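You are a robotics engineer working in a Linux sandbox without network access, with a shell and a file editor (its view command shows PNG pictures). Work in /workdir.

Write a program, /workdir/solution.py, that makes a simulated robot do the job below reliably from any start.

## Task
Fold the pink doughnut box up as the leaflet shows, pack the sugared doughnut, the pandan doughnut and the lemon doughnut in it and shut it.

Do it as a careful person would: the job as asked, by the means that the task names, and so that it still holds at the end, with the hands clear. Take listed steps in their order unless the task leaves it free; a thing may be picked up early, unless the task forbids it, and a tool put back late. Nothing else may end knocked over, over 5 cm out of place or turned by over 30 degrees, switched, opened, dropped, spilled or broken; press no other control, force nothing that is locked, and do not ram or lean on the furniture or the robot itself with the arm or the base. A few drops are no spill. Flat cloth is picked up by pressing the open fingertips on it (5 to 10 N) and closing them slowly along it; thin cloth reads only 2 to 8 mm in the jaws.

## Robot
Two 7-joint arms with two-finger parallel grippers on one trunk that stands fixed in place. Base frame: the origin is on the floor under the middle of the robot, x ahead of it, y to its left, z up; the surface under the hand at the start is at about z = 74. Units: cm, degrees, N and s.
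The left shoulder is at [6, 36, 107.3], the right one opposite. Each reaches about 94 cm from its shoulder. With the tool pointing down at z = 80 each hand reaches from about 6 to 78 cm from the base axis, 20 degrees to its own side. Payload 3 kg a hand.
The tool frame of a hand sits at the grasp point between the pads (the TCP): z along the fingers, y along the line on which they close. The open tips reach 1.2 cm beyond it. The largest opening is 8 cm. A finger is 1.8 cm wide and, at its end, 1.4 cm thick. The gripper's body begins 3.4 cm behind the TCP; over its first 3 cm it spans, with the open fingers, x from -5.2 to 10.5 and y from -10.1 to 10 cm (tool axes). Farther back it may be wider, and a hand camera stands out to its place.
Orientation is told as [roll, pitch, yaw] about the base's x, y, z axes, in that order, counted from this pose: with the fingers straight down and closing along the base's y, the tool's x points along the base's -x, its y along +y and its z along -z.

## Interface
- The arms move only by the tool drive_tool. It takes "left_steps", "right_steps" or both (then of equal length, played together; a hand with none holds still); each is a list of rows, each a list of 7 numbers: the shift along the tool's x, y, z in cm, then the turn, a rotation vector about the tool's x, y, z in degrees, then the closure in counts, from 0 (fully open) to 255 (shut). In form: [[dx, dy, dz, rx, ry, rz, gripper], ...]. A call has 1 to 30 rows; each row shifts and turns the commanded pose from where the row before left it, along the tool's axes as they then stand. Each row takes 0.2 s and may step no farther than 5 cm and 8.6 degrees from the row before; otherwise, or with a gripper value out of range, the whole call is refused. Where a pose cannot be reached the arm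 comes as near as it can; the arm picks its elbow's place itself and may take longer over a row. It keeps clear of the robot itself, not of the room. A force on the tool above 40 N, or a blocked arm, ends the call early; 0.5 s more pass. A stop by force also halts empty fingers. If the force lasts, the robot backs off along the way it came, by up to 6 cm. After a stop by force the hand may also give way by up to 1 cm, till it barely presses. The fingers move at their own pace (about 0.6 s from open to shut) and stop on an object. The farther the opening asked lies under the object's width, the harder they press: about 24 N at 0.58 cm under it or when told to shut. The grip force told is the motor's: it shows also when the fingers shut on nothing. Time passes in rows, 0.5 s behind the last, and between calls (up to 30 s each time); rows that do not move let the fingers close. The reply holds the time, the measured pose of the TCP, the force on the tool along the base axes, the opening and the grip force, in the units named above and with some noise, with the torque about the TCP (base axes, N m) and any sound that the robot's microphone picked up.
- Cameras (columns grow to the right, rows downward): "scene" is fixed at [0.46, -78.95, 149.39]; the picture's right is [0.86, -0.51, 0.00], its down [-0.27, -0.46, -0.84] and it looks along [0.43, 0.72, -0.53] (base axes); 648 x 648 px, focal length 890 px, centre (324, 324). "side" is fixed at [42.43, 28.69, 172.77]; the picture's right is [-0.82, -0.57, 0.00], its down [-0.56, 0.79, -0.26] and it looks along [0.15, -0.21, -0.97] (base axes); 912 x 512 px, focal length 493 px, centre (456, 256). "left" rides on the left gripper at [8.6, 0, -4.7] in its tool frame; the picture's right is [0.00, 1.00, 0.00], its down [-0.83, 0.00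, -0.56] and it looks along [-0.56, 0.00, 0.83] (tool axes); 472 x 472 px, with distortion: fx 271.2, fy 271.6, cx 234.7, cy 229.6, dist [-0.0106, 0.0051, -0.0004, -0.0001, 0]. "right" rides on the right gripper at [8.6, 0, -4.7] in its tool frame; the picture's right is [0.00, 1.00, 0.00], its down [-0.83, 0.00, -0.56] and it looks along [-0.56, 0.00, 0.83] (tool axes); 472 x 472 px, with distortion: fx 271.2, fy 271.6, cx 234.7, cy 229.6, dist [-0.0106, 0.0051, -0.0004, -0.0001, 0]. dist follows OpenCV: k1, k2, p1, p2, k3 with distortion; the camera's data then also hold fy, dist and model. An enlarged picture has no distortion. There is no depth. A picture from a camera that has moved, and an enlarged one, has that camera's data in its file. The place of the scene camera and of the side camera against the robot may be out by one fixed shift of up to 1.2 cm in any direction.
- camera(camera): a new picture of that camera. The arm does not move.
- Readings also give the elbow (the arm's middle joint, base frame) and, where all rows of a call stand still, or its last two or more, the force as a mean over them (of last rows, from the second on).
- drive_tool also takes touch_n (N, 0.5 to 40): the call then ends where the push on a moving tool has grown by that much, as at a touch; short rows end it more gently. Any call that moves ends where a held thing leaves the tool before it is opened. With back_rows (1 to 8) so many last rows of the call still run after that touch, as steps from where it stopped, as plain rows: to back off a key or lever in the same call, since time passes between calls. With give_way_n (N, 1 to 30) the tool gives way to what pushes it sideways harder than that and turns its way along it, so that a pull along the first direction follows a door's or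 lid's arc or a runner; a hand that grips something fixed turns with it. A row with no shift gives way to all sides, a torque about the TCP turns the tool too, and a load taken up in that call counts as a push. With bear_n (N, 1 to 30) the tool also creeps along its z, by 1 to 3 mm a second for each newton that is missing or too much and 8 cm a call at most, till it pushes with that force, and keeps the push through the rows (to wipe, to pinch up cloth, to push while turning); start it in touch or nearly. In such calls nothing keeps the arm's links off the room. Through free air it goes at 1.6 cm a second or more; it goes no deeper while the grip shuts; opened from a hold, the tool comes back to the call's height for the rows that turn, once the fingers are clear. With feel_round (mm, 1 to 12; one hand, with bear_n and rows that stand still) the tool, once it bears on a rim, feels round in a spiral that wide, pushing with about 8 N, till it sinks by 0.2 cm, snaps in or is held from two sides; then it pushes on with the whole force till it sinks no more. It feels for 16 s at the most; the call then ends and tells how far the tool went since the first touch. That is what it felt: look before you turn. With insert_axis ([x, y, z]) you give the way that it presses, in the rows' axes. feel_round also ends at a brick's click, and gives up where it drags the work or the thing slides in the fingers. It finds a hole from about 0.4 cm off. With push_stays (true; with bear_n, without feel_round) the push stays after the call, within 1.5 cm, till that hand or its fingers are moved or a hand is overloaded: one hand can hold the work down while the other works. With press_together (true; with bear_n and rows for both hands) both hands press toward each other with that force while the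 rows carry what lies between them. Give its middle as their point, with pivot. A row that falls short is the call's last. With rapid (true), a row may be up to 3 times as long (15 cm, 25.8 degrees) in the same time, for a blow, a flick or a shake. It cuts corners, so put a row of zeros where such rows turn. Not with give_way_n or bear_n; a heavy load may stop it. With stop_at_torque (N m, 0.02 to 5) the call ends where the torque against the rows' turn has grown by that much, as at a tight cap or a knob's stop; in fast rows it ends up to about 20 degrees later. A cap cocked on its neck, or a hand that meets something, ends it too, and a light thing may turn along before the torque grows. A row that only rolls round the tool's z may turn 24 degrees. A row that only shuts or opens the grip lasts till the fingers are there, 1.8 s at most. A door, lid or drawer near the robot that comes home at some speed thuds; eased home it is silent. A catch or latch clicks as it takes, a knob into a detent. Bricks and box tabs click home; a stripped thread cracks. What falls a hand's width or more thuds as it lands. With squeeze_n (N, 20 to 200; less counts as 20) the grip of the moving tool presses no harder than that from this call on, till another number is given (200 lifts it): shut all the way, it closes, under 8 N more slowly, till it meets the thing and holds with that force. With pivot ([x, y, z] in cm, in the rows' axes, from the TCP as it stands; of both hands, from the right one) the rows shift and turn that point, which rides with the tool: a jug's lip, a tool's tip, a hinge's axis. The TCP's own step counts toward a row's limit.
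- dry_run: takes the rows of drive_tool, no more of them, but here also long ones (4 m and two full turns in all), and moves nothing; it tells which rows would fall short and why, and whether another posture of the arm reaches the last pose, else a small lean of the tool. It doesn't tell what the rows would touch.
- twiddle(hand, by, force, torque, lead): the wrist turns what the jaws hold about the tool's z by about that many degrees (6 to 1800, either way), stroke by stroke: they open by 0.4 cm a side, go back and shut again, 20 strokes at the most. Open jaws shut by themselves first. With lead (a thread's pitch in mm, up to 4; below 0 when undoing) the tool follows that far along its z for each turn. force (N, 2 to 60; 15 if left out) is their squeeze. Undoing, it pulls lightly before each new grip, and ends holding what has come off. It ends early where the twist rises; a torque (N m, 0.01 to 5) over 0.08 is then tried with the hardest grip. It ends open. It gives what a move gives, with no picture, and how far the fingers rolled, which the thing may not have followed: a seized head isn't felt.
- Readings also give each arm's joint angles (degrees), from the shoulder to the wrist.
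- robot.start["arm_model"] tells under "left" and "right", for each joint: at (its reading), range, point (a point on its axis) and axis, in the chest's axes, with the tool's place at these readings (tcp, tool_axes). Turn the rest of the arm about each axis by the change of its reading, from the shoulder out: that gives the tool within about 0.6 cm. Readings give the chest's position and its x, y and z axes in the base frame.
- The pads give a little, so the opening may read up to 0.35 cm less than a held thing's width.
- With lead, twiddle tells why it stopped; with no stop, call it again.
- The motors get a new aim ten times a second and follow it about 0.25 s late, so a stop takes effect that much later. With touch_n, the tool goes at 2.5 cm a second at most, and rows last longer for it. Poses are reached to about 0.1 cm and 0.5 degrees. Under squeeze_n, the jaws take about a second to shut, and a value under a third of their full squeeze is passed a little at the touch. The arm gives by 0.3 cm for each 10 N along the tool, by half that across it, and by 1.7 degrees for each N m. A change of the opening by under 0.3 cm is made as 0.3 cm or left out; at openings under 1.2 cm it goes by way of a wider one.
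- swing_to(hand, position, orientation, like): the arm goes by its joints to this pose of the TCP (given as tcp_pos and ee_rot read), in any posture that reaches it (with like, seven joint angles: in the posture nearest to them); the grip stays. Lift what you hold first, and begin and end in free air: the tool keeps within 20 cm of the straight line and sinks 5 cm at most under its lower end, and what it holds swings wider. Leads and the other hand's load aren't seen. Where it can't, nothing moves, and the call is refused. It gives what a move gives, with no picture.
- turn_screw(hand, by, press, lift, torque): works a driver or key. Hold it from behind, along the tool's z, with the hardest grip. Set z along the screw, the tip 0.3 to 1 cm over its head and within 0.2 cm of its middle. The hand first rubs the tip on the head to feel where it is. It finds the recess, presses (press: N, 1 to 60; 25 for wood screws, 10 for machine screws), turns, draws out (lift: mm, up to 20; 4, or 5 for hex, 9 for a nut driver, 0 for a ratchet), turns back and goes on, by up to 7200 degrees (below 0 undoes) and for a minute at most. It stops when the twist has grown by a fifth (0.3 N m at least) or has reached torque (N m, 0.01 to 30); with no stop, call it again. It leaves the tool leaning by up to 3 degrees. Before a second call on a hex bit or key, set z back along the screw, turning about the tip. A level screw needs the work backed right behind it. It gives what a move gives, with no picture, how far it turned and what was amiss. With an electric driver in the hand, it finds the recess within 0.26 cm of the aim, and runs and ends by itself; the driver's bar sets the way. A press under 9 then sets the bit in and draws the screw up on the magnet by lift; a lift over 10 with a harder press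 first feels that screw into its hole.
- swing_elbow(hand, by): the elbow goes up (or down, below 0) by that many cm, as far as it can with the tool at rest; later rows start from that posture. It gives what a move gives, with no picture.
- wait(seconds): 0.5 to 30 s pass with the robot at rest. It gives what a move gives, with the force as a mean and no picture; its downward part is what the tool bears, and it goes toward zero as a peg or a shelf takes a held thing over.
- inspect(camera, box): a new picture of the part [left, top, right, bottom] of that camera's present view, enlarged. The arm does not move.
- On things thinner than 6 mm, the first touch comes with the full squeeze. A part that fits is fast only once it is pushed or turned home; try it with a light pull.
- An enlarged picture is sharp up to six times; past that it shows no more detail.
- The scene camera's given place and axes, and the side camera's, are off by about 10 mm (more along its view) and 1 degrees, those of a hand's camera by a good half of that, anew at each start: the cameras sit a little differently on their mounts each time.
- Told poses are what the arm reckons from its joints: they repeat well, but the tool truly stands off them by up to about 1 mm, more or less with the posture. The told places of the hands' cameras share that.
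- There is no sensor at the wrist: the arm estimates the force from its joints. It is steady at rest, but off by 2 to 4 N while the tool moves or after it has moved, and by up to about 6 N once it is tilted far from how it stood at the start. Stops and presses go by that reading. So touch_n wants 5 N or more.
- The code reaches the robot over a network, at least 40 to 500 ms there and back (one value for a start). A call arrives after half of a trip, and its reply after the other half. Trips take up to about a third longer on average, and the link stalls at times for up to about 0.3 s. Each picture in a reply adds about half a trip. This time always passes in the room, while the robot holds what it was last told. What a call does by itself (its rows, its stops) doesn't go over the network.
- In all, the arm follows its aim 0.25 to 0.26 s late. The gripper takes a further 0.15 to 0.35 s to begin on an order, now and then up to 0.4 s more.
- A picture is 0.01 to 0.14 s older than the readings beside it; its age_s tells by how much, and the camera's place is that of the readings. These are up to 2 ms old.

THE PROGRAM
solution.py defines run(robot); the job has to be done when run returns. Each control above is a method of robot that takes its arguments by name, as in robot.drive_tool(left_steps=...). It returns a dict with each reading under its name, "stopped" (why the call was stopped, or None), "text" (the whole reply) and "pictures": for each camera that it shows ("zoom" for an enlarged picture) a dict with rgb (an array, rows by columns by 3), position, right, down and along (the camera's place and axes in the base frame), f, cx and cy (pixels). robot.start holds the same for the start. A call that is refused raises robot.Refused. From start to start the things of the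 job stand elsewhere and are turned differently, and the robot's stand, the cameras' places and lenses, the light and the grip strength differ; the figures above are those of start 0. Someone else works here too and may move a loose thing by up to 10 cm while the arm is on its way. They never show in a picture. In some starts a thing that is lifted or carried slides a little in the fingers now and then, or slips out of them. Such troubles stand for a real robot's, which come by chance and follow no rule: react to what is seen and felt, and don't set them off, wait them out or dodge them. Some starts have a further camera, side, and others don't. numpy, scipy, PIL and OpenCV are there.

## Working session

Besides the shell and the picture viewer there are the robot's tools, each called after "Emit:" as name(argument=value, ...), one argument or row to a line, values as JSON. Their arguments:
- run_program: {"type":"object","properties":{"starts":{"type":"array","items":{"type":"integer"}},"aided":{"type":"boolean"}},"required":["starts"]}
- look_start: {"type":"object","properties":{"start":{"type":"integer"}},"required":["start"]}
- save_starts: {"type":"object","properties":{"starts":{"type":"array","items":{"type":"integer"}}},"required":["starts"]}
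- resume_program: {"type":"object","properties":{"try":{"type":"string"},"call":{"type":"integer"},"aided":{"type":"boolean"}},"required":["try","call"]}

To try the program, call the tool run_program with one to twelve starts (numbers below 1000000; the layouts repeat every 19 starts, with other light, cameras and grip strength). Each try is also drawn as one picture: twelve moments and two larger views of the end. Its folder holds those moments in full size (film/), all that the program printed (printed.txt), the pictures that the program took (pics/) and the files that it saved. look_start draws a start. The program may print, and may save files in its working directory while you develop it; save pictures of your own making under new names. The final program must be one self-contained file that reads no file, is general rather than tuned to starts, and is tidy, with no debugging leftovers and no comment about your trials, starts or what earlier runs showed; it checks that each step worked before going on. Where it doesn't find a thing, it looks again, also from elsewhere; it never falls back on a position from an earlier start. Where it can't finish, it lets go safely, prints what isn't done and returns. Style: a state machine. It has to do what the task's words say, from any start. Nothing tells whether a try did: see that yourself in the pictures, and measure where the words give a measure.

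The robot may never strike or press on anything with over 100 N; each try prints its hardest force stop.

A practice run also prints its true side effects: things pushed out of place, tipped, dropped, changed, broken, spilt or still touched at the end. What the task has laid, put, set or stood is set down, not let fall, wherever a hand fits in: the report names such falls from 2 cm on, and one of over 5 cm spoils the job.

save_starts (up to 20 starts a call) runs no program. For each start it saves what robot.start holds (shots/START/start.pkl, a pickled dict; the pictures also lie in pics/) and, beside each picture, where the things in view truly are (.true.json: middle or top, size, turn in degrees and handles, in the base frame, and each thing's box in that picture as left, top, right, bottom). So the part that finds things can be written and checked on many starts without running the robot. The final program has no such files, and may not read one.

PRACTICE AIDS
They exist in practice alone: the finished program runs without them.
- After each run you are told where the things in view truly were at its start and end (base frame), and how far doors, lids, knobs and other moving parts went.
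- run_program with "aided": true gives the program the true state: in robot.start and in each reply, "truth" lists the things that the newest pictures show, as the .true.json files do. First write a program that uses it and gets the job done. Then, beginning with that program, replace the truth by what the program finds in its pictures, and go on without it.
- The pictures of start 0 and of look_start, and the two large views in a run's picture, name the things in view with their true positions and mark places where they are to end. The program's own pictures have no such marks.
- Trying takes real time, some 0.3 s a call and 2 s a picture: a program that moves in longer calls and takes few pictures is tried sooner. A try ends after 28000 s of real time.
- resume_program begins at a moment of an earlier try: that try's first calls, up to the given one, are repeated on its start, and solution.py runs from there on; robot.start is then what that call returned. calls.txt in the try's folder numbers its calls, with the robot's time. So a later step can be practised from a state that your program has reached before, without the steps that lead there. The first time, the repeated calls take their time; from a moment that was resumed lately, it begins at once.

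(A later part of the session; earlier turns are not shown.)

Emit:
run_program(
  starts=[133,199,205,192,132,198,195,134,129],
  aided=true,
)

```text
start 133: the program ran to its end; ended at 51 s after 45 calls; force stops 1, the hardest at 40 N; side effects: donut box is still touched; donut box back is still touched; picture: runs/083_start133/film.png
truly, at the start (base frame, cm): pink doughnut box middle [52.3, 26.1, 74.1], turned -143.0 degrees; sugared doughnut middle [53.8, -22.0, 76.3], turned -67.0 degrees; pink doughnut box inside top [52.6, 25.8, 74.3], turned -143.0 degrees; pandan doughnut middle [61.8, -18.5, 76.3], turned -67.0 degrees; lemon doughnut middle [69.9, -15.0, 76.3], turned -67.0 degrees; serving board middle [61.8, -18.5, 74.6], turned -67.0 degrees; pink doughnut box back wall middle [57.6, 18.9, 74.1], turned to -0.0 degrees (shut 90.0, open 0.0); pink doughnut box right lid wing middle [53.1, 4.7, 74.1], turned to 0.0 degrees (shut 90.0, open 0.0); pink doughnut box right back ear middle [47.1, 11.3, 74.1], turned to 0.0 degrees (shut 90.0, open 0.0); pink doughnut box right outer wall middle [41.0, 17.7, 74.1], turned to -0.0 degrees (shut 90.0, open 0.0); pink doughnut box front wall middle [47.0, 33.2, 74.1], turned to 0.0 degrees (shut 90.0, open 0.0); pink doughnut box lid middle [62.8, 11.9, 74.1], turned to -0.0 degrees (shut 90.0, open 0.0); pink doughnut box right wall top middle [38.1, 15.6, 74.1], turned to 0.0 degrees (shut 90.0, open 0.0); pink doughnut box right front ear middle [36.7, 25.4, 74.1], turned to -0.0 degrees (shut 90.0, open 0.0); pink doughnut box left back ear middle [68.0, 26.8, 74.1], turned to 0.0 degrees (shut 90.0, open 0.0); pink doughnut box left outer wall middle [63.7, 34.5, 74.1], turned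 to -0.0 degrees (shut 90.0, open 0.0)
truly, at the end (base frame, cm): pink doughnut box middle [52.5, 26.0, 74.1], turned -144.0 degrees; sugared doughnut middle [53.8, -22.0, 76.3], turned -67.0 degrees; pink doughnut box inside top [52.8, 25.7, 74.3], turned -144.0 degrees; pandan doughnut middle [61.8, -18.5, 76.3], turned -67.0 degrees; lemon doughnut middle [69.9, -15.0, 76.3], turned -67.0 degrees; pink doughnut box back wall middle [57.7, 18.8, 74.1], turned to 0.0 degrees (shut 90.0, open 0.0); pink doughnut box front wall middle [47.3, 33.2, 74.2], turned to 1.1 degrees (shut 90.0, open 0.0); pink doughnut box left front ear middle [57.9, 40.7, 74.2], turned to -0.0 degrees (shut 90.0, open 0.0); pink doughnut box lid middle [62.8, 11.7, 74.1], turned to 0.0 degrees (shut 90.0, open 0.0); pink doughnut box left back ear middle [68.2, 26.5, 74.2], turned to 0.2 degrees (shut 90.0, open 0.0); pink doughnut box right back ear middle [47.1, 11.3, 74.2], turned to 0.0 degrees (shut 90.0, open 0.0); pink doughnut box left outer wall middle [64.0, 34.3, 74.2], turned to 0.0 degrees (shut 90.0, open 0.0); pink doughnut box right outer wall middle [41.1, 17.8, 74.2], turned to 0.1 degrees (shut 90.0, open 0.0); pink doughnut box right front ear middle [36.9, 25.5, 74.2], turned to 0.0 degrees (shut 90.0, open 0.0); pink doughnut box left lid wing middle [72.7, 18.8, 74.2], turned to 0.0 degrees (shut 90.0, open 0.0); pink doughnut box right lid wing middle [53.0, 4.6, 74.2], turned to 0.0 degrees (shut 90.0, open 0.0)
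truly, parts that move: pink doughnut box back wall turns from 90 (shut) to 0 (open) degrees: -0 at the start, -0 to -0 on the way, 0 at the end; pink doughnut box right lid wing turns from 90 (shut) to 0 (open) degrees: 0 at the start, 0 to 0 on the way, 0 at the end; pink doughnut box right back ear turns from 90 (shut) to 0 (open) degrees: 0 at the start, 0 to 0 on the way, 0 at the end; pink doughnut box right outer wall turns from 90 (shut) to 0 (open) degrees: -0 at the start, -0 to 0.1 on the way, 0.1 at the end; pink doughnut box front wall turns from 90 (shut) to 0 (open) degrees: 0 at the start, 0 to 9.4 on the way, 1.1 at the end; pink doughnut box lid turns from 90 (shut) to 0 (open) degrees: -0 at the start, -0 to -0 on the way, 0 at the end; pink doughnut box right wall top turns from 90 (shut) to 0 (open) degrees: 0 at the start, 0 to 0 on the way, -0 at the end; pink doughnut box right front ear turns from 90 (shut) to 0 (open) degrees: -0 at the start, -0 to -0 on the way, 0 at the end

start 199: the program ran to its end; ended at 57 s after 46 calls; force stops 0; side effects: donut box is still touched; donut box front is still touched; donut box back is still touched; picture: runs/083_start199/film.png
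truly, at the start (base frame, cm): pink doughnut box middle [59.2, 24.7, 74.1], turned -126.0 degrees; sugared doughnut middle [70.5, -20.0, 76.3], turned 60.0 degrees; pink doughnut box inside top [59.5, 24.5, 74.3], turned -126.0 degrees; pandan doughnut middle [62.9, -15.5, 76.3], turned 60.0 degrees; lemon doughnut middle [55.3, -11.1, 76.3], turned 60.0 degrees; serving board middle [62.9, -15.5, 74.6], turned 60.0 degrees; pink doughnut box left outer wall middle [67.5, 36.1, 74.1], turned to -0.0 degrees (shut 90.0, open 0.0); pink doughnut box left front ear middle [59.7, 40.4, 74.1], turned to -0.0 degrees (shut 90.0, open 0.0); pink doughnut box left wall top middle [69.6, 39.0, 74.1], turned to 0.0 degrees (shut 90.0, open 0.0); pink doughnut box front wall middle [52.0, 29.9, 74.1], turned to 0.0 degrees (shut 90.0, open 0.0); pink doughnut box left back ear middle [73.9, 30.1, 74.1], turned to 0.0 degrees (shut 90.0, open 0.0); pink doughnut box left inner wall middle [71.6, 41.9, 74.1], turned to 0.0 degrees (shut 90.0, open 0.0); pink doughnut box back wall middle [66.4, 19.5, 74.1], turned to -0.0 degrees (shut 90.0, open 0.0); pink doughnut box left lid wing middle [80.6, 24.2, 74.1], turned to 0.0 degrees (shut 90.0, open 0.0); pink doughnut box right front ear middle [44.5, 19.3, 74.1], turned to -0.0 degrees (shut 90.0, open 0.0); pink doughnut box right outer wall middle [50.9, 13.3, 74.1], turned to -0.0 degrees (shut 90.0, open 0.0)
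truly, at the end (base frame, cm): pink doughnut box middle [59.3, 24.7, 74.1], turned -126.0 degrees; sugared doughnut middle [70.5, -20.0, 76.3], turned 60.0 degrees; pink doughnut box inside top [59.6, 24.4, 74.3], turned -126.0 degrees; pandan doughnut middle [62.9, -15.5, 76.3], turned 60.0 degrees; lemon doughnut middle [55.3, -11.1, 76.3], turned 60.0 degrees; pink doughnut box back wall middle [66.5, 19.4, 74.1], turned to 0.0 degrees (shut 90.0, open 0.0); pink doughnut box front wall middle [52.4, 29.7, 75.6], turned to 25.9 degrees (shut 90.0, open 0.0); pink doughnut box left front ear middle [60.2, 40.2, 75.5], turned to -0.0 degrees (shut 90.0, open 0.0); pink doughnut box lid middle [73.6, 14.2, 74.2], turned to 0.0 degrees (shut 90.0, open 0.0); pink doughnut box left back ear middle [74.1, 30.0, 74.2], turned to 0.1 degrees (shut 90.0, open 0.0); pink doughnut box right back ear middle [58.7, 9.0, 74.2], turned to 0.0 degrees (shut 90.0, open 0.0); pink doughnut box left outer wall middle [67.7, 36.1, 74.2], turned to 0.0 degrees (shut 90.0, open 0.0); pink doughnut box right outer wall middle [51.0, 13.3, 74.2], turned to 0.0 degrees (shut 90.0, open 0.0); pink doughnut box right front ear middle [44.8, 19.2, 75.5], turned to 0.0 degrees (shut 90.0, open 0.0); pink doughnut box left lid wing middle [80.7, 24.0, 74.2], turned to 0.0 degrees (shut 90.0, open 0.0); pink doughnut box right lid wing middle [66.4, 4.5, 74.2], turned to 0.0 degrees (shut 90.0, open 0.0)
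truly, parts that move: pink doughnut box left outer wall turns from 90 (shut) to 0 (open) degrees: -0 at the start, -0 to -0 on the way, 0 at the end; pink doughnut box left front ear turns from 90 (shut) to 0 (open) degrees: -0 at the start, -0 to -0 on the way, -0 at the end; pink doughnut box left wall top turns from 90 (shut) to 0 (open) degrees: 0 at the start, 0 to 0 on the way, -0 at the end; pink doughnut box front wall turns from 90 (shut) to 0 (open) degrees: 0 at the start, 0 to 25.9 on the way, 25.9 at the end; pink doughnut box left back ear turns from 90 (shut) to 0 (open) degrees: 0 at the start, 0 to 0.1 on the way, 0.1 at the end; pink doughnut box left inner wall turns from 90 (shut) to 0 (open) degrees: 0 at the start, 0 to 0 on the way, 0 at the end; pink doughnut box back wall turns from 90 (shut) to 0 (open) degrees: -0 at the start, -0 to -0 on the way, 0 at the end; pink doughnut box left lid wing turns from 90 (shut) to 0 (open) degrees: 0 at the start, 0 to 0 on the way, 0 at the end

start 205: the program ran to its end; ended at 51 s after 43 calls; force stops 1, the hardest at 40 N; side effects: donut box is still touched; donut box back is still touched; picture: runs/083_start205/film.png
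truly, at the start (base frame, cm): pink doughnut box middle [48.1, 13.5, 74.1], turned -71.0 degrees; sugared doughnut middle [54.5, -24.4, 76.3], turned -102.0 degrees; pink doughnut box inside top [48.5, 13.7, 74.3], turned -71.0 degrees; pandan doughnut middle [63.1, -26.2, 76.3], turned -102.0 degrees; lemon doughnut middle [71.7, -28.0, 76.3], turned -102.0 degrees; serving board middle [63.1, -26.2, 74.6], turned -102.0 degrees; pink doughnut box lid middle [64.8, 19.3, 74.1], turned to -0.0 degrees (shut 90.0, open 0.0); pink doughnut box back wall middle [56.5, 16.5, 74.1], turned to -0.0 degrees (shut 90.0, open 0.0); pink doughnut box right inner wall middle [55.1, -6.5, 74.1], turned to 0.0 degrees (shut 90.0, open 0.0); pink doughnut box right lid wing middle [68.8, 7.9, 74.1], turned to 0.0 degrees (shut 90.0, open 0.0); pink doughnut box right back ear middle [60.7, 4.1, 74.1], turned to 0.0 degrees (shut 90.0, open 0.0); pink doughnut box tuck flap middle [72.7, 22.1, 74.1], turned to -0.0 degrees (shut 90.0, open 0.0); pink doughnut box right wall top middle [53.9, -3.2, 74.1], turned to 0.0 degrees (shut 90.0, open 0.0); pink doughnut box right front ear middle [44.1, -1.6, 74.1], turned to -0.0 degrees (shut 90.0, open 0.0); pink doughnut box left lid wing middle [60.8, 30.8, 74.1], turned to 0.0 degrees (shut 90.0, open 0.0); pink doughnut box left back ear middle [52.1, 28.7, 74.1], turned to 0.0 degrees (shut 90.0, open 0.0)
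truly, at the end (base frame, cm): pink doughnut box middle [48.4, 13.6, 74.1], turned -71.0 degrees; sugared doughnut middle [54.5, -24.4, 76.3], turned -102.0 degrees; pink doughnut box inside top [48.8, 13.7, 74.3], turned -71.0 degrees; pandan doughnut middle [63.1, -26.2, 76.3], turned -102.0 degrees; lemon doughnut middle [71.7, -28.0, 76.3], turned -102.0 degrees; pink doughnut box back wall middle [56.8, 16.6, 74.1], turned to 0.0 degrees (shut 90.0, open 0.0); pink doughnut box front wall middle [40.0, 10.7, 74.2], turned to 0.9 degrees (shut 90.0, open 0.0); pink doughnut box right front ear middle [44.4, -1.6, 74.2], turned to 0.0 degrees (shut 90.0, open 0.0); pink doughnut box lid middle [65.0, 19.5, 74.2], turned to 0.0 degrees (shut 90.0, open 0.0); pink doughnut box right back ear middle [61.0, 4.3, 74.2], turned to 0.3 degrees (shut 90.0, open 0.0); pink doughnut box left back ear middle [52.3, 28.8, 74.2], turned to 0.2 degrees (shut 90.0, open 0.0); pink doughnut box right outer wall middle [53.1, 0.3, 74.2], turned to 0.1 degrees (shut 90.0, open 0.0); pink doughnut box left outer wall middle [43.7, 26.9, 74.2], turned to 0.1 degrees (shut 90.0, open 0.0); pink doughnut box right lid wing middle [69.1, 8.1, 74.2], turned to 0.1 degrees (shut 90.0, open 0.0); pink doughnut box left front ear middle [35.8, 23.0, 74.2], turned to 0.0 degrees (shut 90.0, open 0.0); pink doughnut box left lid wing middle [61.0, 30.9, 74.2], turned to 0.1 degrees (shut 90.0, open 0.0)
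truly, parts that move: pink doughnut box lid turns from 90 (shut) to 0 (open) degrees: -0 at the start, -0 to 0.1 on the way, 0 at the end; pink doughnut box back wall turns from 90 (shut) to 0 (open) degrees: -0 at the start, -0.1 to -0 on the way, 0 at the end; pink doughnut box right inner wall turns from 90 (shut) to 0 (open) degrees: 0 at the start, 0 to 0 on the way, 0 at the end; pink doughnut box right lid wing turns from 90 (shut) to 0 (open) degrees: 0 at the start, 0 to 0.1 on the way, 0.1 at the end; pink doughnut box right back ear turns from 90 (shut) to 0 (open) degrees: 0 at the start, 0 to 0.3 on the way, 0.3 at the end; pink doughnut box tuck flap turns from 90 (shut) to 0 (open) degrees: -0 at the start, -0 to -0 on the way, -0 at the end; pink doughnut box right wall top turns from 90 (shut) to 0 (open) degrees: 0 at the start, 0 to 0 on the way, -0 at the end; pink doughnut box right front ear turns from 90 (shut) to 0 (open) degrees: -0 at the start, -0 to -0 on the way, 0 at the end

start 192: the program ran to its end; ended at 60 s after 47 calls; force stops 1, the hardest at 40 N; side effects: donut box is still touched; donut box front is still touched; donut box back is still touched; picture: runs/083_start192/film.png
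truly, at the start (base frame, cm): pink doughnut box middle [40.0, 4.5, 74.1], turned -85.0 degrees; sugared doughnut middle [48.2, -31.3, 76.3], turned -24.0 degrees; pink doughnut box inside top [40.4, 4.6, 74.3], turned -85.0 degrees; pandan doughnut middle [51.9, -23.3, 76.3], turned -24.0 degrees; lemon doughnut middle [55.5, -15.2, 76.3], turned -24.0 degrees; serving board middle [51.9, -23.3, 74.6], turned -24.0 degrees; pink doughnut box lid middle [57.6, 6.2, 74.1], turned to -0.0 degrees (shut 90.0, open 0.0); pink doughnut box back wall middle [48.9, 5.4, 74.1], turned to -0.0 degrees (shut 90.0, open 0.0); pink doughnut box left lid wing middle [56.4, 18.3, 74.1], turned to 0.0 degrees (shut 90.0, open 0.0); pink doughnut box left back ear middle [47.5, 18.3, 74.1], turned to 0.0 degrees (shut 90.0, open 0.0); pink doughnut box tuck flap middle [65.9, 7.0, 74.1], turned to -0.0 degrees (shut 90.0, open 0.0); pink doughnut box right inner wall middle [42.0, -16.6, 74.1], turned to 0.0 degrees (shut 90.0, open 0.0); pink doughnut box left outer wall middle [38.6, 18.6, 74.1], turned to -0.0 degrees (shut 90.0, open 0.0); pink doughnut box right lid wing middle [58.7, -5.8, 74.1], turned to 0.0 degrees (shut 90.0, open 0.0); pink doughnut box left wall top middle [38.3, 22.1, 74.1], turned to 0.0 degrees (shut 90.0, open 0.0); pink doughnut box right back ear middle [49.9, -7.6, 74.1], turned to 0.0 degrees (shut 90.0, open 0.0)
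truly, at the end (base frame, cm): pink doughnut box middle [40.1, 4.5, 74.1], turned -84.0 degrees; sugared doughnut middle [48.2, -31.3, 76.3], turned -24.0 degrees; pink doughnut box inside top [40.5, 4.5, 74.3], turned -84.0 degrees; pandan doughnut middle [51.9, -23.3, 76.3], turned -24.0 degrees; lemon doughnut middle [55.5, -15.2, 76.3], turned -24.0 degrees; pink doughnut box back wall middle [49.0, 5.4, 74.1], turned to 0.0 degrees (shut 90.0, open 0.0); pink doughnut box front wall middle [31.7, 3.6, 75.6], turned to 27.0 degrees (shut 90.0, open 0.0); pink doughnut box lid middle [57.7, 6.3, 74.1], turned to 0.0 degrees (shut 90.0, open 0.0); pink doughnut box right front ear middle [33.1, -9.3, 75.6], turned to 0.0 degrees (shut 90.0, open 0.0); pink doughnut box right back ear middle [50.2, -7.5, 74.2], turned to 0.0 degrees (shut 90.0, open 0.0); pink doughnut box left back ear middle [47.5, 18.3, 74.2], turned to 0.0 degrees (shut 90.0, open 0.0); pink doughnut box right outer wall middle [41.6, -9.5, 74.2], turned to 0.0 degrees (shut 90.0, open 0.0); pink doughnut box right lid wing middle [59.0, -5.7, 74.2], turned to 0.1 degrees (shut 90.0, open 0.0); pink doughnut box left outer wall middle [38.7, 18.5, 74.2], turned to 0.0 degrees (shut 90.0, open 0.0); pink doughnut box left front ear middle [30.4, 16.5, 75.6], turned to 0.0 degrees (shut 90.0, open 0.0); pink doughnut box left lid wing middle [56.4, 18.4, 74.2], turned to 0.0 degrees (shut 90.0, open 0.0)
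truly, parts that move: pink doughnut box lid turns from 90 (shut) to 0 (open) degrees: -0 at the start, -0 to -0 on the way, 0 at the end; pink doughnut box back wall turns from 90 (shut) to 0 (open) degrees: -0 at the start, -0 to -0 on the way, 0 at the end; pink doughnut box left lid wing turns from 90 (shut) to 0 (open) degrees: 0 at the start, 0 to 0 on the way, 0 at the end; pink doughnut box left back ear turns from 90 (shut) to 0 (open) degrees: 0 at the start, 0 to 0 on the way, 0 at the end; pink doughnut box tuck flap turns from 90 (shut) to 0 (open) degrees: -0 at the start, -0 to -0 on the way, -0 at the end; pink doughnut box right inner wall turns from 90 (shut) to 0 (open) degrees: 0 at the start, 0 to 0 on the way, 0 at the end; pink doughnut box left outer wall turns from 90 (shut) to 0 (open) degrees: -0 at the start, -0 to -0 on the way, 0 at the end; pink doughnut box right lid wing turns from 90 (shut) to 0 (open) degrees: 0 at the start, 0 to 0.1 on the way, 0.1 at the end

start 132: the program ran to its end; ended at 50 s after 47 calls; force stops 1, the hardest at 40 N; side effects: donut box is still touched; donut box front is still touched; donut box back is still touched; picture: runs/083_start132/film.png
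truly, at the start (base frame, cm): pink doughnut box middle [50.6, 24.2, 74.1], turned -56.0 degrees; sugared doughnut middle [51.1, -20.0, 76.3], turned -26.0 degrees; pink doughnut box inside top [50.9, 24.4, 74.3], turned -56.0 degrees; pandan doughnut middle [54.9, -12.1, 76.3], turned -26.0 degrees; lemon doughnut middle [58.7, -4.1, 76.3], turned -26.0 degrees; serving board middle [54.9, -12.1, 74.6], turned -26.0 degrees; pink doughnut box back wall middle [58.0, 29.2, 74.1], turned to -0.0 degrees (shut 90.0, open 0.0); pink doughnut box left back ear middle [50.7, 39.9, 74.1], turned to 0.0 degrees (shut 90.0, open 0.0); pink doughnut box lid middle [65.3, 34.0, 74.1], turned to -0.0 degrees (shut 90.0, open 0.0); pink doughnut box left outer wall middle [42.8, 35.9, 74.1], turned to -0.0 degrees (shut 90.0, open 0.0); pink doughnut box right front ear middle [50.6, 8.5, 74.1], turned to -0.0 degrees (shut 90.0, open 0.0); pink doughnut box left lid wing middle [58.5, 44.1, 74.1], turned to 0.0 degrees (shut 90.0, open 0.0); pink doughnut box left wall top middle [40.8, 38.9, 74.1], turned to 0.0 degrees (shut 90.0, open 0.0); pink doughnut box right inner wall middle [62.4, 6.6, 74.1], turned to 0.0 degrees (shut 90.0, open 0.0); pink doughnut box front wall middle [43.2, 19.3, 74.1], turned to 0.0 degrees (shut 90.0, open 0.0); pink doughnut box right back ear middle [65.1, 18.3, 74.1], turned to 0.0 degrees (shut 90.0, open 0.0)
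truly, at the end (base frame, cm): pink doughnut box middle [50.9, 24.5, 74.1], turned -55.0 degrees; sugared doughnut middle [51.1, -20.0, 76.3], turned -26.0 degrees; pink doughnut box inside top [51.3, 24.7, 74.3], turned -55.0 degrees; pandan doughnut middle [54.9, -12.1, 76.3], turned -26.0 degrees; lemon doughnut middle [58.7, -4.1, 76.3], turned -26.0 degrees; pink doughnut box back wall middle [58.3, 29.5, 74.1], turned to 0.0 degrees (shut 90.0, open 0.0); pink doughnut box front wall middle [43.8, 19.5, 75.2], turned to 19.6 degrees (shut 90.0, open 0.0); pink doughnut box right front ear middle [51.3, 8.9, 75.2], turned to 0.0 degrees (shut 90.0, open 0.0); pink doughnut box lid middle [65.4, 34.5, 74.2], turned to 0.1 degrees (shut 90.0, open 0.0); pink doughnut box right back ear middle [65.6, 18.8, 74.2], turned to 0.2 degrees (shut 90.0, open 0.0); pink doughnut box left back ear middle [50.7, 40.1, 74.2], turned to 0.1 degrees (shut 90.0, open 0.0); pink doughnut box right outer wall middle [59.0, 12.9, 74.2], turned to 0.1 degrees (shut 90.0, open 0.0); pink doughnut box left outer wall middle [42.9, 36.0, 74.2], turned to 0.1 degrees (shut 90.0, open 0.0); pink doughnut box left front ear middle [36.5, 30.2, 75.2], turned to 0.0 degrees (shut 90.0, open 0.0); pink doughnut box right lid wing middle [72.4, 24.6, 74.2], turned to 0.0 degrees (shut 90.0, open 0.0); pink doughnut box left lid wing middle [58.5, 44.5, 74.2], turned to 0.0 degrees (shut 90.0, open 0.0)
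truly, parts that move: pink doughnut box back wall turns from 90 (shut) to 0 (open) degrees: -0 at the start, -0 to 1.1 on the way, 0 at the end; pink doughnut box left back ear turns from 90 (shut) to 0 (open) degrees: 0 at the start, 0 to 0.1 on the way, 0.1 at the end; pink doughnut box lid turns from 90 (shut) to 0 (open) degrees: -0 at the start, -0 to 0.1 on the way, 0.1 at the end; pink doughnut box left outer wall turns from 90 (shut) to 0 (open) degrees: -0 at the start, -0 to 0.1 on the way, 0.1 at the end; pink doughnut box right front ear turns from 90 (shut) to 0 (open) degrees: -0 at the start, -0 to -0 on the way, 0 at the end; pink doughnut box left lid wing turns from 90 (shut) to 0 (open) degrees: 0 at the start, 0 to 0 on the way, 0 at the end; pink doughnut box left wall top turns from 90 (shut) to 0 (open) degrees: 0 at the start, 0 to 0 on the way, -0 at the end; pink doughnut box right inner wall turns from 90 (shut) to 0 (open) degrees: 0 at the start, 0 to 0 on the way, 0 at the end

start 198: the program ran to its end; ended at 55 s after 47 calls; force stops 0; side effects: donut box is still touched; donut box front is still touched; donut box back is still touched; picture: runs/083_start198/film.png
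truly, at the start (base frame, cm): pink doughnut box middle [47.8, 19.6, 74.1], turned -115.0 degrees; sugared doughnut middle [36.5, -15.0, 76.3], turned -118.0 degrees; pink doughnut box inside top [48.2, 19.4, 74.3], turned -115.0 degrees; pandan doughnut middle [44.3, -19.1, 76.3], turned -118.0 degrees; lemon doughnut middle [52.1, -23.2, 76.3], turned -118.0 degrees; pink doughnut box back wall middle [56.0, 15.9, 74.1], turned to -0.0 degrees (shut 90.0, open 0.0); pink doughnut box lid middle [63.9, 12.2, 74.1], turned to -0.0 degrees (shut 90.0, open 0.0); pink doughnut box left back ear middle [61.2, 27.7, 74.1], turned to 0.0 degrees (shut 90.0, open 0.0); serving board middle [44.3, -19.1, 74.6], turned -118.0 degrees; yellow t-shirt middle [72.0, -42.1, 77.6], its own corners (two of the hem, then the upper outer ends) [[80.0, -42.2, 74.2], [72.8, -43.2, 74.2], [67.3, -32.9, 74.1], [77.5, -50.5, 74.1]], the middle of its top edge [63.7, -40.8, 74.5], 19% lying open; pink doughnut box right back ear middle [50.4, 4.1, 74.1], turned to 0.0 degrees (shut 90.0, open 0.0); pink doughnut box left outer wall middle [53.7, 32.4, 74.1], turned to -0.0 degrees (shut 90.0, open 0.0); pink doughnut box left lid wing middle [68.9, 23.2, 74.1], turned to 0.0 degrees (shut 90.0, open 0.0); pink doughnut box front wall middle [39.8, 23.3, 74.1], turned to 0.0 degrees (shut 90.0, open 0.0); pink doughnut box right lid wing middle [58.9, 1.2, 74.1], turned to 0.0 degrees (shut 90.0, open 0.0); pink doughnut box right outer wall middle [42.0, 6.7, 74.1], turned to -0.0 degrees (shut 90.0, open 0.0)
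truly, at the end (base frame, cm): pink doughnut box middle [48.0, 19.5, 74.1], turned -114.0 degrees; sugared doughnut middle [36.5, -15.0, 76.3], turned -118.0 degrees; pink doughnut box inside top [48.4, 19.4, 74.3], turned -114.0 degrees; pandan doughnut middle [44.3, -19.1, 76.3], turned -118.0 degrees; lemon doughnut middle [52.1, -23.2, 76.3], turned -118.0 degrees; pink doughnut box back wall middle [56.1, 15.8, 74.1], turned to 0.0 degrees (shut 90.0, open 0.0); pink doughnut box front wall middle [40.2, 23.1, 75.6], turned to 25.8 degrees (shut 90.0, open 0.0); pink doughnut box lid middle [64.1, 12.2, 74.1], turned to 0.0 degrees (shut 90.0, open 0.0); pink doughnut box right front ear middle [34.9, 11.2, 75.5], turned to 0.0 degrees (shut 90.0, open 0.0); pink doughnut box right back ear middle [50.6, 4.1, 74.2], turned to 0.1 degrees (shut 90.0, open 0.0); pink doughnut box left back ear middle [61.4, 27.7, 74.2], turned to 0.2 degrees (shut 90.0, open 0.0); pink doughnut box right outer wall middle [42.2, 6.7, 74.2], turned to 0.1 degrees (shut 90.0, open 0.0); pink doughnut box left outer wall middle [53.8, 32.4, 74.2], turned to 0.1 degrees (shut 90.0, open 0.0); pink doughnut box right lid wing middle [59.1, 1.2, 74.2], turned to 0.1 degrees (shut 90.0, open 0.0); pink doughnut box left lid wing middle [69.1, 23.2, 74.2], turned to 0.1 degrees (shut 90.0, open 0.0); pink doughnut box left front ear middle [45.7, 34.9, 75.5], turned to 0.0 degrees (shut 90.0, open 0.0)
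truly, parts that move: pink doughnut box back wall turns from 90 (shut) to 0 (open) degrees: -0 at the start, -0 to 0.3 on the way, 0 at the end; pink doughnut box lid turns from 90 (shut) to 0 (open) degrees: -0 at the start, -0 to -0 on the way, 0 at the end; pink doughnut box left back ear turns from 90 (shut) to 0 (open) degrees: 0 at the start, 0 to 0.2 on the way, 0.2 at the end; pink doughnut box right back ear turns from 90 (shut) to 0 (open) degrees: 0 at the start, 0 to 0.1 on the way, 0.1 at the end; pink doughnut box left outer wall turns from 90 (shut) to 0 (open) degrees: -0 at the start, -0 to 0.1 on the way, 0.1 at the end; pink doughnut box left lid wing turns from 90 (shut) to 0 (open) degrees: 0 at the start, 0 to 0.1 on the way, 0.1 at the end; pink doughnut box front wall turns from 90 (shut) to 0 (open) degrees: 0 at the start, 0 to 25.8 on the way, 25.8 at the end; pink doughnut box right lid wing turns from 90 (shut) to 0 (open) degrees: 0 at the start, 0 to 0.1 on the way, 0.1 at the end

start 195: the program ran to its end; ended at 53 s after 42 calls; force stops 0; side effects: donut box is still touched; donut box front is still touched; donut box back is still touched; donut box lid is still touched; picture: runs/083_start195/film.png
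truly, at the start (base frame, cm): pink doughnut box middle [43.1, 25.9, 74.1], turned -90.0 degrees; sugared doughnut middle [41.5, -21.7, 76.3], turned -46.0 degrees; pink doughnut box inside top [43.5, 25.9, 74.3], turned -90.0 degrees; pandan doughnut middle [47.8, -15.5, 76.3], turned -46.0 degrees; lemon doughnut middle [54.1, -9.4, 76.3], turned -46.0 degrees; pink doughnut box back wall middle [52.0, 25.9, 74.1], turned to -0.0 degrees (shut 90.0, open 0.0); pink doughnut box lid middle [60.7, 25.9, 74.1], turned to -0.0 degrees (shut 90.0, open 0.0); pink doughnut box left back ear middle [51.8, 38.9, 74.1], turned to 0.0 degrees (shut 90.0, open 0.0); pink doughnut box left lid wing middle [60.7, 38.0, 74.1], turned to 0.0 degrees (shut 90.0, open 0.0); pink doughnut box right back ear middle [51.9, 12.9, 74.1], turned to 0.0 degrees (shut 90.0, open 0.0); pink doughnut box right lid wing middle [60.8, 13.8, 74.1], turned to 0.0 degrees (shut 90.0, open 0.0); pink doughnut box tuck flap middle [69.1, 26.0, 74.1], turned to -0.0 degrees (shut 90.0, open 0.0); serving board middle [47.8, -15.5, 74.6], turned -46.0 degrees; pink doughnut box left outer wall middle [43.0, 40.0, 74.1], turned to -0.0 degrees (shut 90.0, open 0.0); pink doughnut box right outer wall middle [43.2, 11.8, 74.1], turned to -0.0 degrees (shut 90.0, open 0.0); pink doughnut box front wall middle [34.2, 25.8, 74.1], turned to 0.0 degrees (shut 90.0, open 0.0)
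truly, at the end (base frame, cm): pink doughnut box middle [43.1, 25.8, 74.1], turned -90.0 degrees; sugared doughnut middle [41.5, -21.7, 76.3], turned -46.0 degrees; pink doughnut box inside top [43.5, 25.8, 74.3], turned -90.0 degrees; pandan doughnut middle [47.8, -15.5, 76.3], turned -46.0 degrees; lemon doughnut middle [54.1, -9.4, 76.3], turned -46.0 degrees; pink doughnut box back wall middle [52.0, 25.9, 74.1], turned to -0.0 degrees (shut 90.0, open 0.0); pink doughnut box front wall middle [34.6, 25.8, 75.5], turned to 25.3 degrees (shut 90.0, open 0.0); pink doughnut box lid middle [60.8, 25.9, 74.1], turned to 0.0 degrees (shut 90.0, open 0.0); pink doughnut box right front ear middle [34.7, 12.8, 75.5], turned to 0.0 degrees (shut 90.0, open 0.0); pink doughnut box right back ear middle [52.0, 12.9, 74.2], turned to 0.0 degrees (shut 90.0, open 0.0); pink doughnut box left back ear middle [51.8, 38.9, 74.2], turned to 0.0 degrees (shut 90.0, open 0.0); pink doughnut box right outer wall middle [43.2, 11.7, 74.2], turned to 0.0 degrees (shut 90.0, open 0.0); pink doughnut box left outer wall middle [43.0, 39.9, 74.2], turned to 0.0 degrees (shut 90.0, open 0.0); pink doughnut box right lid wing middle [60.9, 13.8, 74.2], turned to 0.1 degrees (shut 90.0, open 0.0); pink doughnut box left lid wing middle [60.7, 38.1, 74.2], turned to 0.1 degrees (shut 90.0, open 0.0); pink doughnut box left front ear middle [34.6, 38.8, 75.5], turned to 0.0 degrees (shut 90.0, open 0.0)
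truly, parts that move: pink doughnut box back wall turns from 90 (shut) to 0 (open) degrees: -0 at the start, -0 to 0.9 on the way, -0 at the end; pink doughnut box lid turns from 90 (shut) to 0 (open) degrees: -0 at the start, -0 to -0 on the way, 0 at the end; pink doughnut box left back ear turns from 90 (shut) to 0 (open) degrees: 0 at the start, 0 to 0 on the way, 0 at the end; pink doughnut box left lid wing turns from 90 (shut) to 0 (open) degrees: 0 at the start, 0 to 0.1 on the way, 0.1 at the end; pink doughnut box right back ear turns from 90 (shut) to 0 (open) degrees: 0 at the start, 0 to 0 on the way, 0 at the end; pink doughnut box right lid wing turns from 90 (shut) to 0 (open) degrees: 0 at the start, 0 to 0.1 on the way, 0.1 at the end; pink doughnut box tuck flap turns from 90 (shut) to 0 (open) degrees: -0 at the start, -0 to -0 on the way, -0 at the end; pink doughnut box left outer wall turns from 90 (shut) to 0 (open) degrees: -0 at the start, -0 to -0 on the way, 0 at the end

start 134: the program ran to its end; ended at 54 s after 44 calls; force stops 1, the hardest at 40 N; side effects: donut box is still touched; donut box back is still touched; donut box lid is still touched; picture: runs/083_start134/film.png
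truly, at the start (base frame, cm): pink doughnut box middle [45.2, 28.8, 74.1], turned -116.0 degrees; sugared doughnut middle [43.2, -13.2, 76.3], turned 177.0 degrees; pink doughnut box inside top [45.6, 28.6, 74.3], turned -116.0 degrees; pandan doughnut middle [42.6, -21.9, 76.3], turned 177.0 degrees; lemon doughnut middle [42.1, -30.7, 76.3], turned 177.0 degrees; pink doughnut box back wall middle [53.3, 24.9, 74.1], turned to -0.0 degrees (shut 90.0, open 0.0); pink doughnut box lid middle [61.1, 21.1, 74.1], turned to -0.0 degrees (shut 90.0, open 0.0); pink doughnut box right back ear middle [47.5, 13.3, 74.1], turned to 0.0 degrees (shut 90.0, open 0.0); pink doughnut box left back ear middle [58.8, 36.7, 74.1], turned to 0.0 degrees (shut 90.0, open 0.0); pink doughnut box right lid wing middle [55.9, 10.2, 74.1], turned to 0.0 degrees (shut 90.0, open 0.0); pink doughnut box left lid wing middle [66.4, 32.0, 74.1], turned to 0.0 degrees (shut 90.0, open 0.0); pink doughnut box tuck flap middle [68.7, 17.5, 74.1], turned to -0.0 degrees (shut 90.0, open 0.0); pink doughnut box right outer wall middle [39.1, 16.1, 74.1], turned to -0.0 degrees (shut 90.0, open 0.0); pink doughnut box left outer wall middle [51.4, 41.5, 74.1], turned to -0.0 degrees (shut 90.0, open 0.0); pink doughnut box front wall middle [37.2, 32.6, 74.1], turned to 0.0 degrees (shut 90.0, open 0.0); pink doughnut box right wall top middle [37.5, 12.9, 74.1], turned to 0.0 degrees (shut 90.0, open 0.0)
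truly, at the end (base frame, cm): pink doughnut box middle [45.4, 28.7, 74.1], turned -115.0 degrees; sugared doughnut middle [43.2, -13.2, 76.3], turned 177.0 degrees; pink doughnut box inside top [45.8, 28.5, 74.3], turned -115.0 degrees; pandan doughnut middle [42.6, -21.9, 76.3], turned 177.0 degrees; lemon doughnut middle [42.1, -30.7, 76.3], turned 177.0 degrees; pink doughnut box back wall middle [53.5, 24.9, 74.1], turned to -0.0 degrees (shut 90.0, open 0.0); pink doughnut box front wall middle [37.4, 32.5, 74.2], turned to 0.7 degrees (shut 90.0, open 0.0); pink doughnut box lid middle [61.3, 21.1, 74.1], turned to 0.0 degrees (shut 90.0, open 0.0); pink doughnut box right front ear middle [31.9, 20.7, 74.2], turned to 0.0 degrees (shut 90.0, open 0.0); pink doughnut box right back ear middle [47.7, 13.2, 74.2], turned to 0.1 degrees (shut 90.0, open 0.0); pink doughnut box left back ear middle [58.9, 36.7, 74.2], turned to 0.1 degrees (shut 90.0, open 0.0); pink doughnut box right outer wall middle [39.4, 16.0, 74.2], turned to 0.0 degrees (shut 90.0, open 0.0); pink doughnut box right lid wing middle [56.2, 10.2, 74.2], turned to 0.1 degrees (shut 90.0, open 0.0); pink doughnut box left outer wall middle [51.5, 41.4, 74.2], turned to 0.1 degrees (shut 90.0, open 0.0); pink doughnut box left lid wing middle [66.6, 32.0, 74.2], turned to 0.1 degrees (shut 90.0, open 0.0); pink doughnut box left front ear middle [43.1, 44.2, 74.2], turned to 0.0 degrees (shut 90.0, open 0.0)
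truly, parts that move: pink doughnut box back wall turns from 90 (shut) to 0 (open) degrees: -0 at the start, -0 to 0.2 on the way, -0 at the end; pink doughnut box lid turns from 90 (shut) to 0 (open) degrees: -0 at the start, -0 to -0 on the way, 0 at the end; pink doughnut box right back ear turns from 90 (shut) to 0 (open) degrees: 0 at the start, 0 to 0.1 on the way, 0.1 at the end; pink doughnut box left back ear turns from 90 (shut) to 0 (open) degrees: 0 at the start, 0 to 0.1 on the way, 0.1 at the end; pink doughnut box right lid wing turns from 90 (shut) to 0 (open) degrees: 0 at the start, 0 to 0.1 on the way, 0.1 at the end; pink doughnut box left lid wing turns from 90 (shut) to 0 (open) degrees: 0 at the start, 0 to 0.1 on the way, 0.1 at the end; pink doughnut box tuck flap turns from 90 (shut) to 0 (open) degrees: -0 at the start, -0 to -0 on the way, -0 at the end; pink doughnut box right outer wall turns from 90 (shut) to 0 (open) degrees: -0 at the start, -0 to 0.1 on the way, 0 at the end

start 129: the program ran to its end; ended at 62 s after 44 calls; force stops 0; side effects: donut box is still touched; donut box front is still touched; donut box back is still touched; picture: runs/083_start129/film.png
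truly, at the start (base frame, cm): pink doughnut box middle [48.1, 13.5, 74.1], turned -71.0 degrees; sugared doughnut middle [54.5, -24.4, 76.3], turned -102.0 degrees; pink doughnut box inside top [48.5, 13.7, 74.3], turned -71.0 degrees; pandan doughnut middle [63.1, -26.2, 76.3], turned -102.0 degrees; lemon doughnut middle [71.7, -28.0, 76.3], turned -102.0 degrees; pink doughnut box back wall middle [56.5, 16.5, 74.1], turned to -0.0 degrees (shut 90.0, open 0.0); pink doughnut box lid middle [64.8, 19.3, 74.1], turned to -0.0 degrees (shut 90.0, open 0.0); pink doughnut box right back ear middle [60.7, 4.1, 74.1], turned to 0.0 degrees (shut 90.0, open 0.0); pink doughnut box left back ear middle [52.1, 28.7, 74.1], turned to 0.0 degrees (shut 90.0, open 0.0); pink doughnut box right lid wing middle [68.8, 7.9, 74.1], turned to 0.0 degrees (shut 90.0, open 0.0); pink doughnut box left lid wing middle [60.8, 30.8, 74.1], turned to 0.0 degrees (shut 90.0, open 0.0); pink doughnut box tuck flap middle [72.7, 22.1, 74.1], turned to -0.0 degrees (shut 90.0, open 0.0); pink doughnut box right outer wall middle [52.7, 0.2, 74.1], turned to -0.0 degrees (shut 90.0, open 0.0); pink doughnut box left outer wall middle [43.5, 26.8, 74.1], turned to -0.0 degrees (shut 90.0, open 0.0); pink doughnut box front wall middle [39.7, 10.6, 74.1], turned to 0.0 degrees (shut 90.0, open 0.0); pink doughnut box right wall top middle [53.9, -3.2, 74.1], turned to 0.0 degrees (shut 90.0, open 0.0)
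truly, at the end (base frame, cm): pink doughnut box middle [48.2, 13.6, 74.1], turned -71.0 degrees; sugared doughnut middle [54.5, -24.4, 76.3], turned -102.0 degrees; pink doughnut box inside top [48.6, 13.7, 74.3], turned -71.0 degrees; pandan doughnut middle [63.1, -26.2, 76.3], turned -102.0 degrees; lemon doughnut middle [71.7, -28.0, 76.3], turned -102.0 degrees; pink doughnut box back wall middle [56.6, 16.5, 74.1], turned to 0.0 degrees (shut 90.0, open 0.0); pink doughnut box front wall middle [40.1, 10.7, 75.5], turned to 24.9 degrees (shut 90.0, open 0.0); pink doughnut box right front ear middle [44.5, -1.5, 75.5], turned to 0.0 degrees (shut 90.0, open 0.0); pink doughnut box lid middle [64.8, 19.4, 74.2], turned to 0.0 degrees (shut 90.0, open 0.0); pink doughnut box right back ear middle [60.8, 4.2, 74.2], turned to 0.1 degrees (shut 90.0, open 0.0); pink doughnut box left back ear middle [52.2, 28.7, 74.2], turned to 0.0 degrees (shut 90.0, open 0.0); pink doughnut box right outer wall middle [52.9, 0.3, 74.2], turned to 0.0 degrees (shut 90.0, open 0.0); pink doughnut box left outer wall middle [43.5, 26.9, 74.2], turned to 0.0 degrees (shut 90.0, open 0.0); pink doughnut box right lid wing middle [68.9, 8.0, 74.2], turned to 0.1 degrees (shut 90.0, open 0.0); pink doughnut box left front ear middle [35.9, 23.0, 75.5], turned to 0.0 degrees (shut 90.0, open 0.0); pink doughnut box left lid wing middle [60.8, 30.8, 74.2], turned to 0.0 degrees (shut 90.0, open 0.0)
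truly, parts that move: pink doughnut box back wall turns from 90 (shut) to 0 (open) degrees: -0 at the start, -0 to 0.2 on the way, 0 at the end; pink doughnut box lid turns from 90 (shut) to 0 (open) degrees: -0 at the start, -0 to -0 on the way, 0 at the end; pink doughnut box right back ear turns from 90 (shut) to 0 (open) degrees: 0 at the start, 0 to 0.1 on the way, 0.1 at the end; pink doughnut box left back ear turns from 90 (shut) to 0 (open) degrees: 0 at the start, 0 to 0 on the way, 0 at the end; pink doughnut box right lid wing turns from 90 (shut) to 0 (open) degrees: 0 at the start, 0 to 0.1 on the way, 0.1 at the end; pink doughnut box left lid wing turns from 90 (shut) to 0 (open) degrees: 0 at the start, 0 to 0 on the way, 0 at the end; pink doughnut box tuck flap turns from 90 (shut) to 0 (open) degrees: -0 at the start, -0 to -0 on the way, -0 at the end; pink doughnut box right outer wall turns from 90 (shut) to 0 (open) degrees: -0 at the start, -0 to -0 on the way, 0 at the end
```

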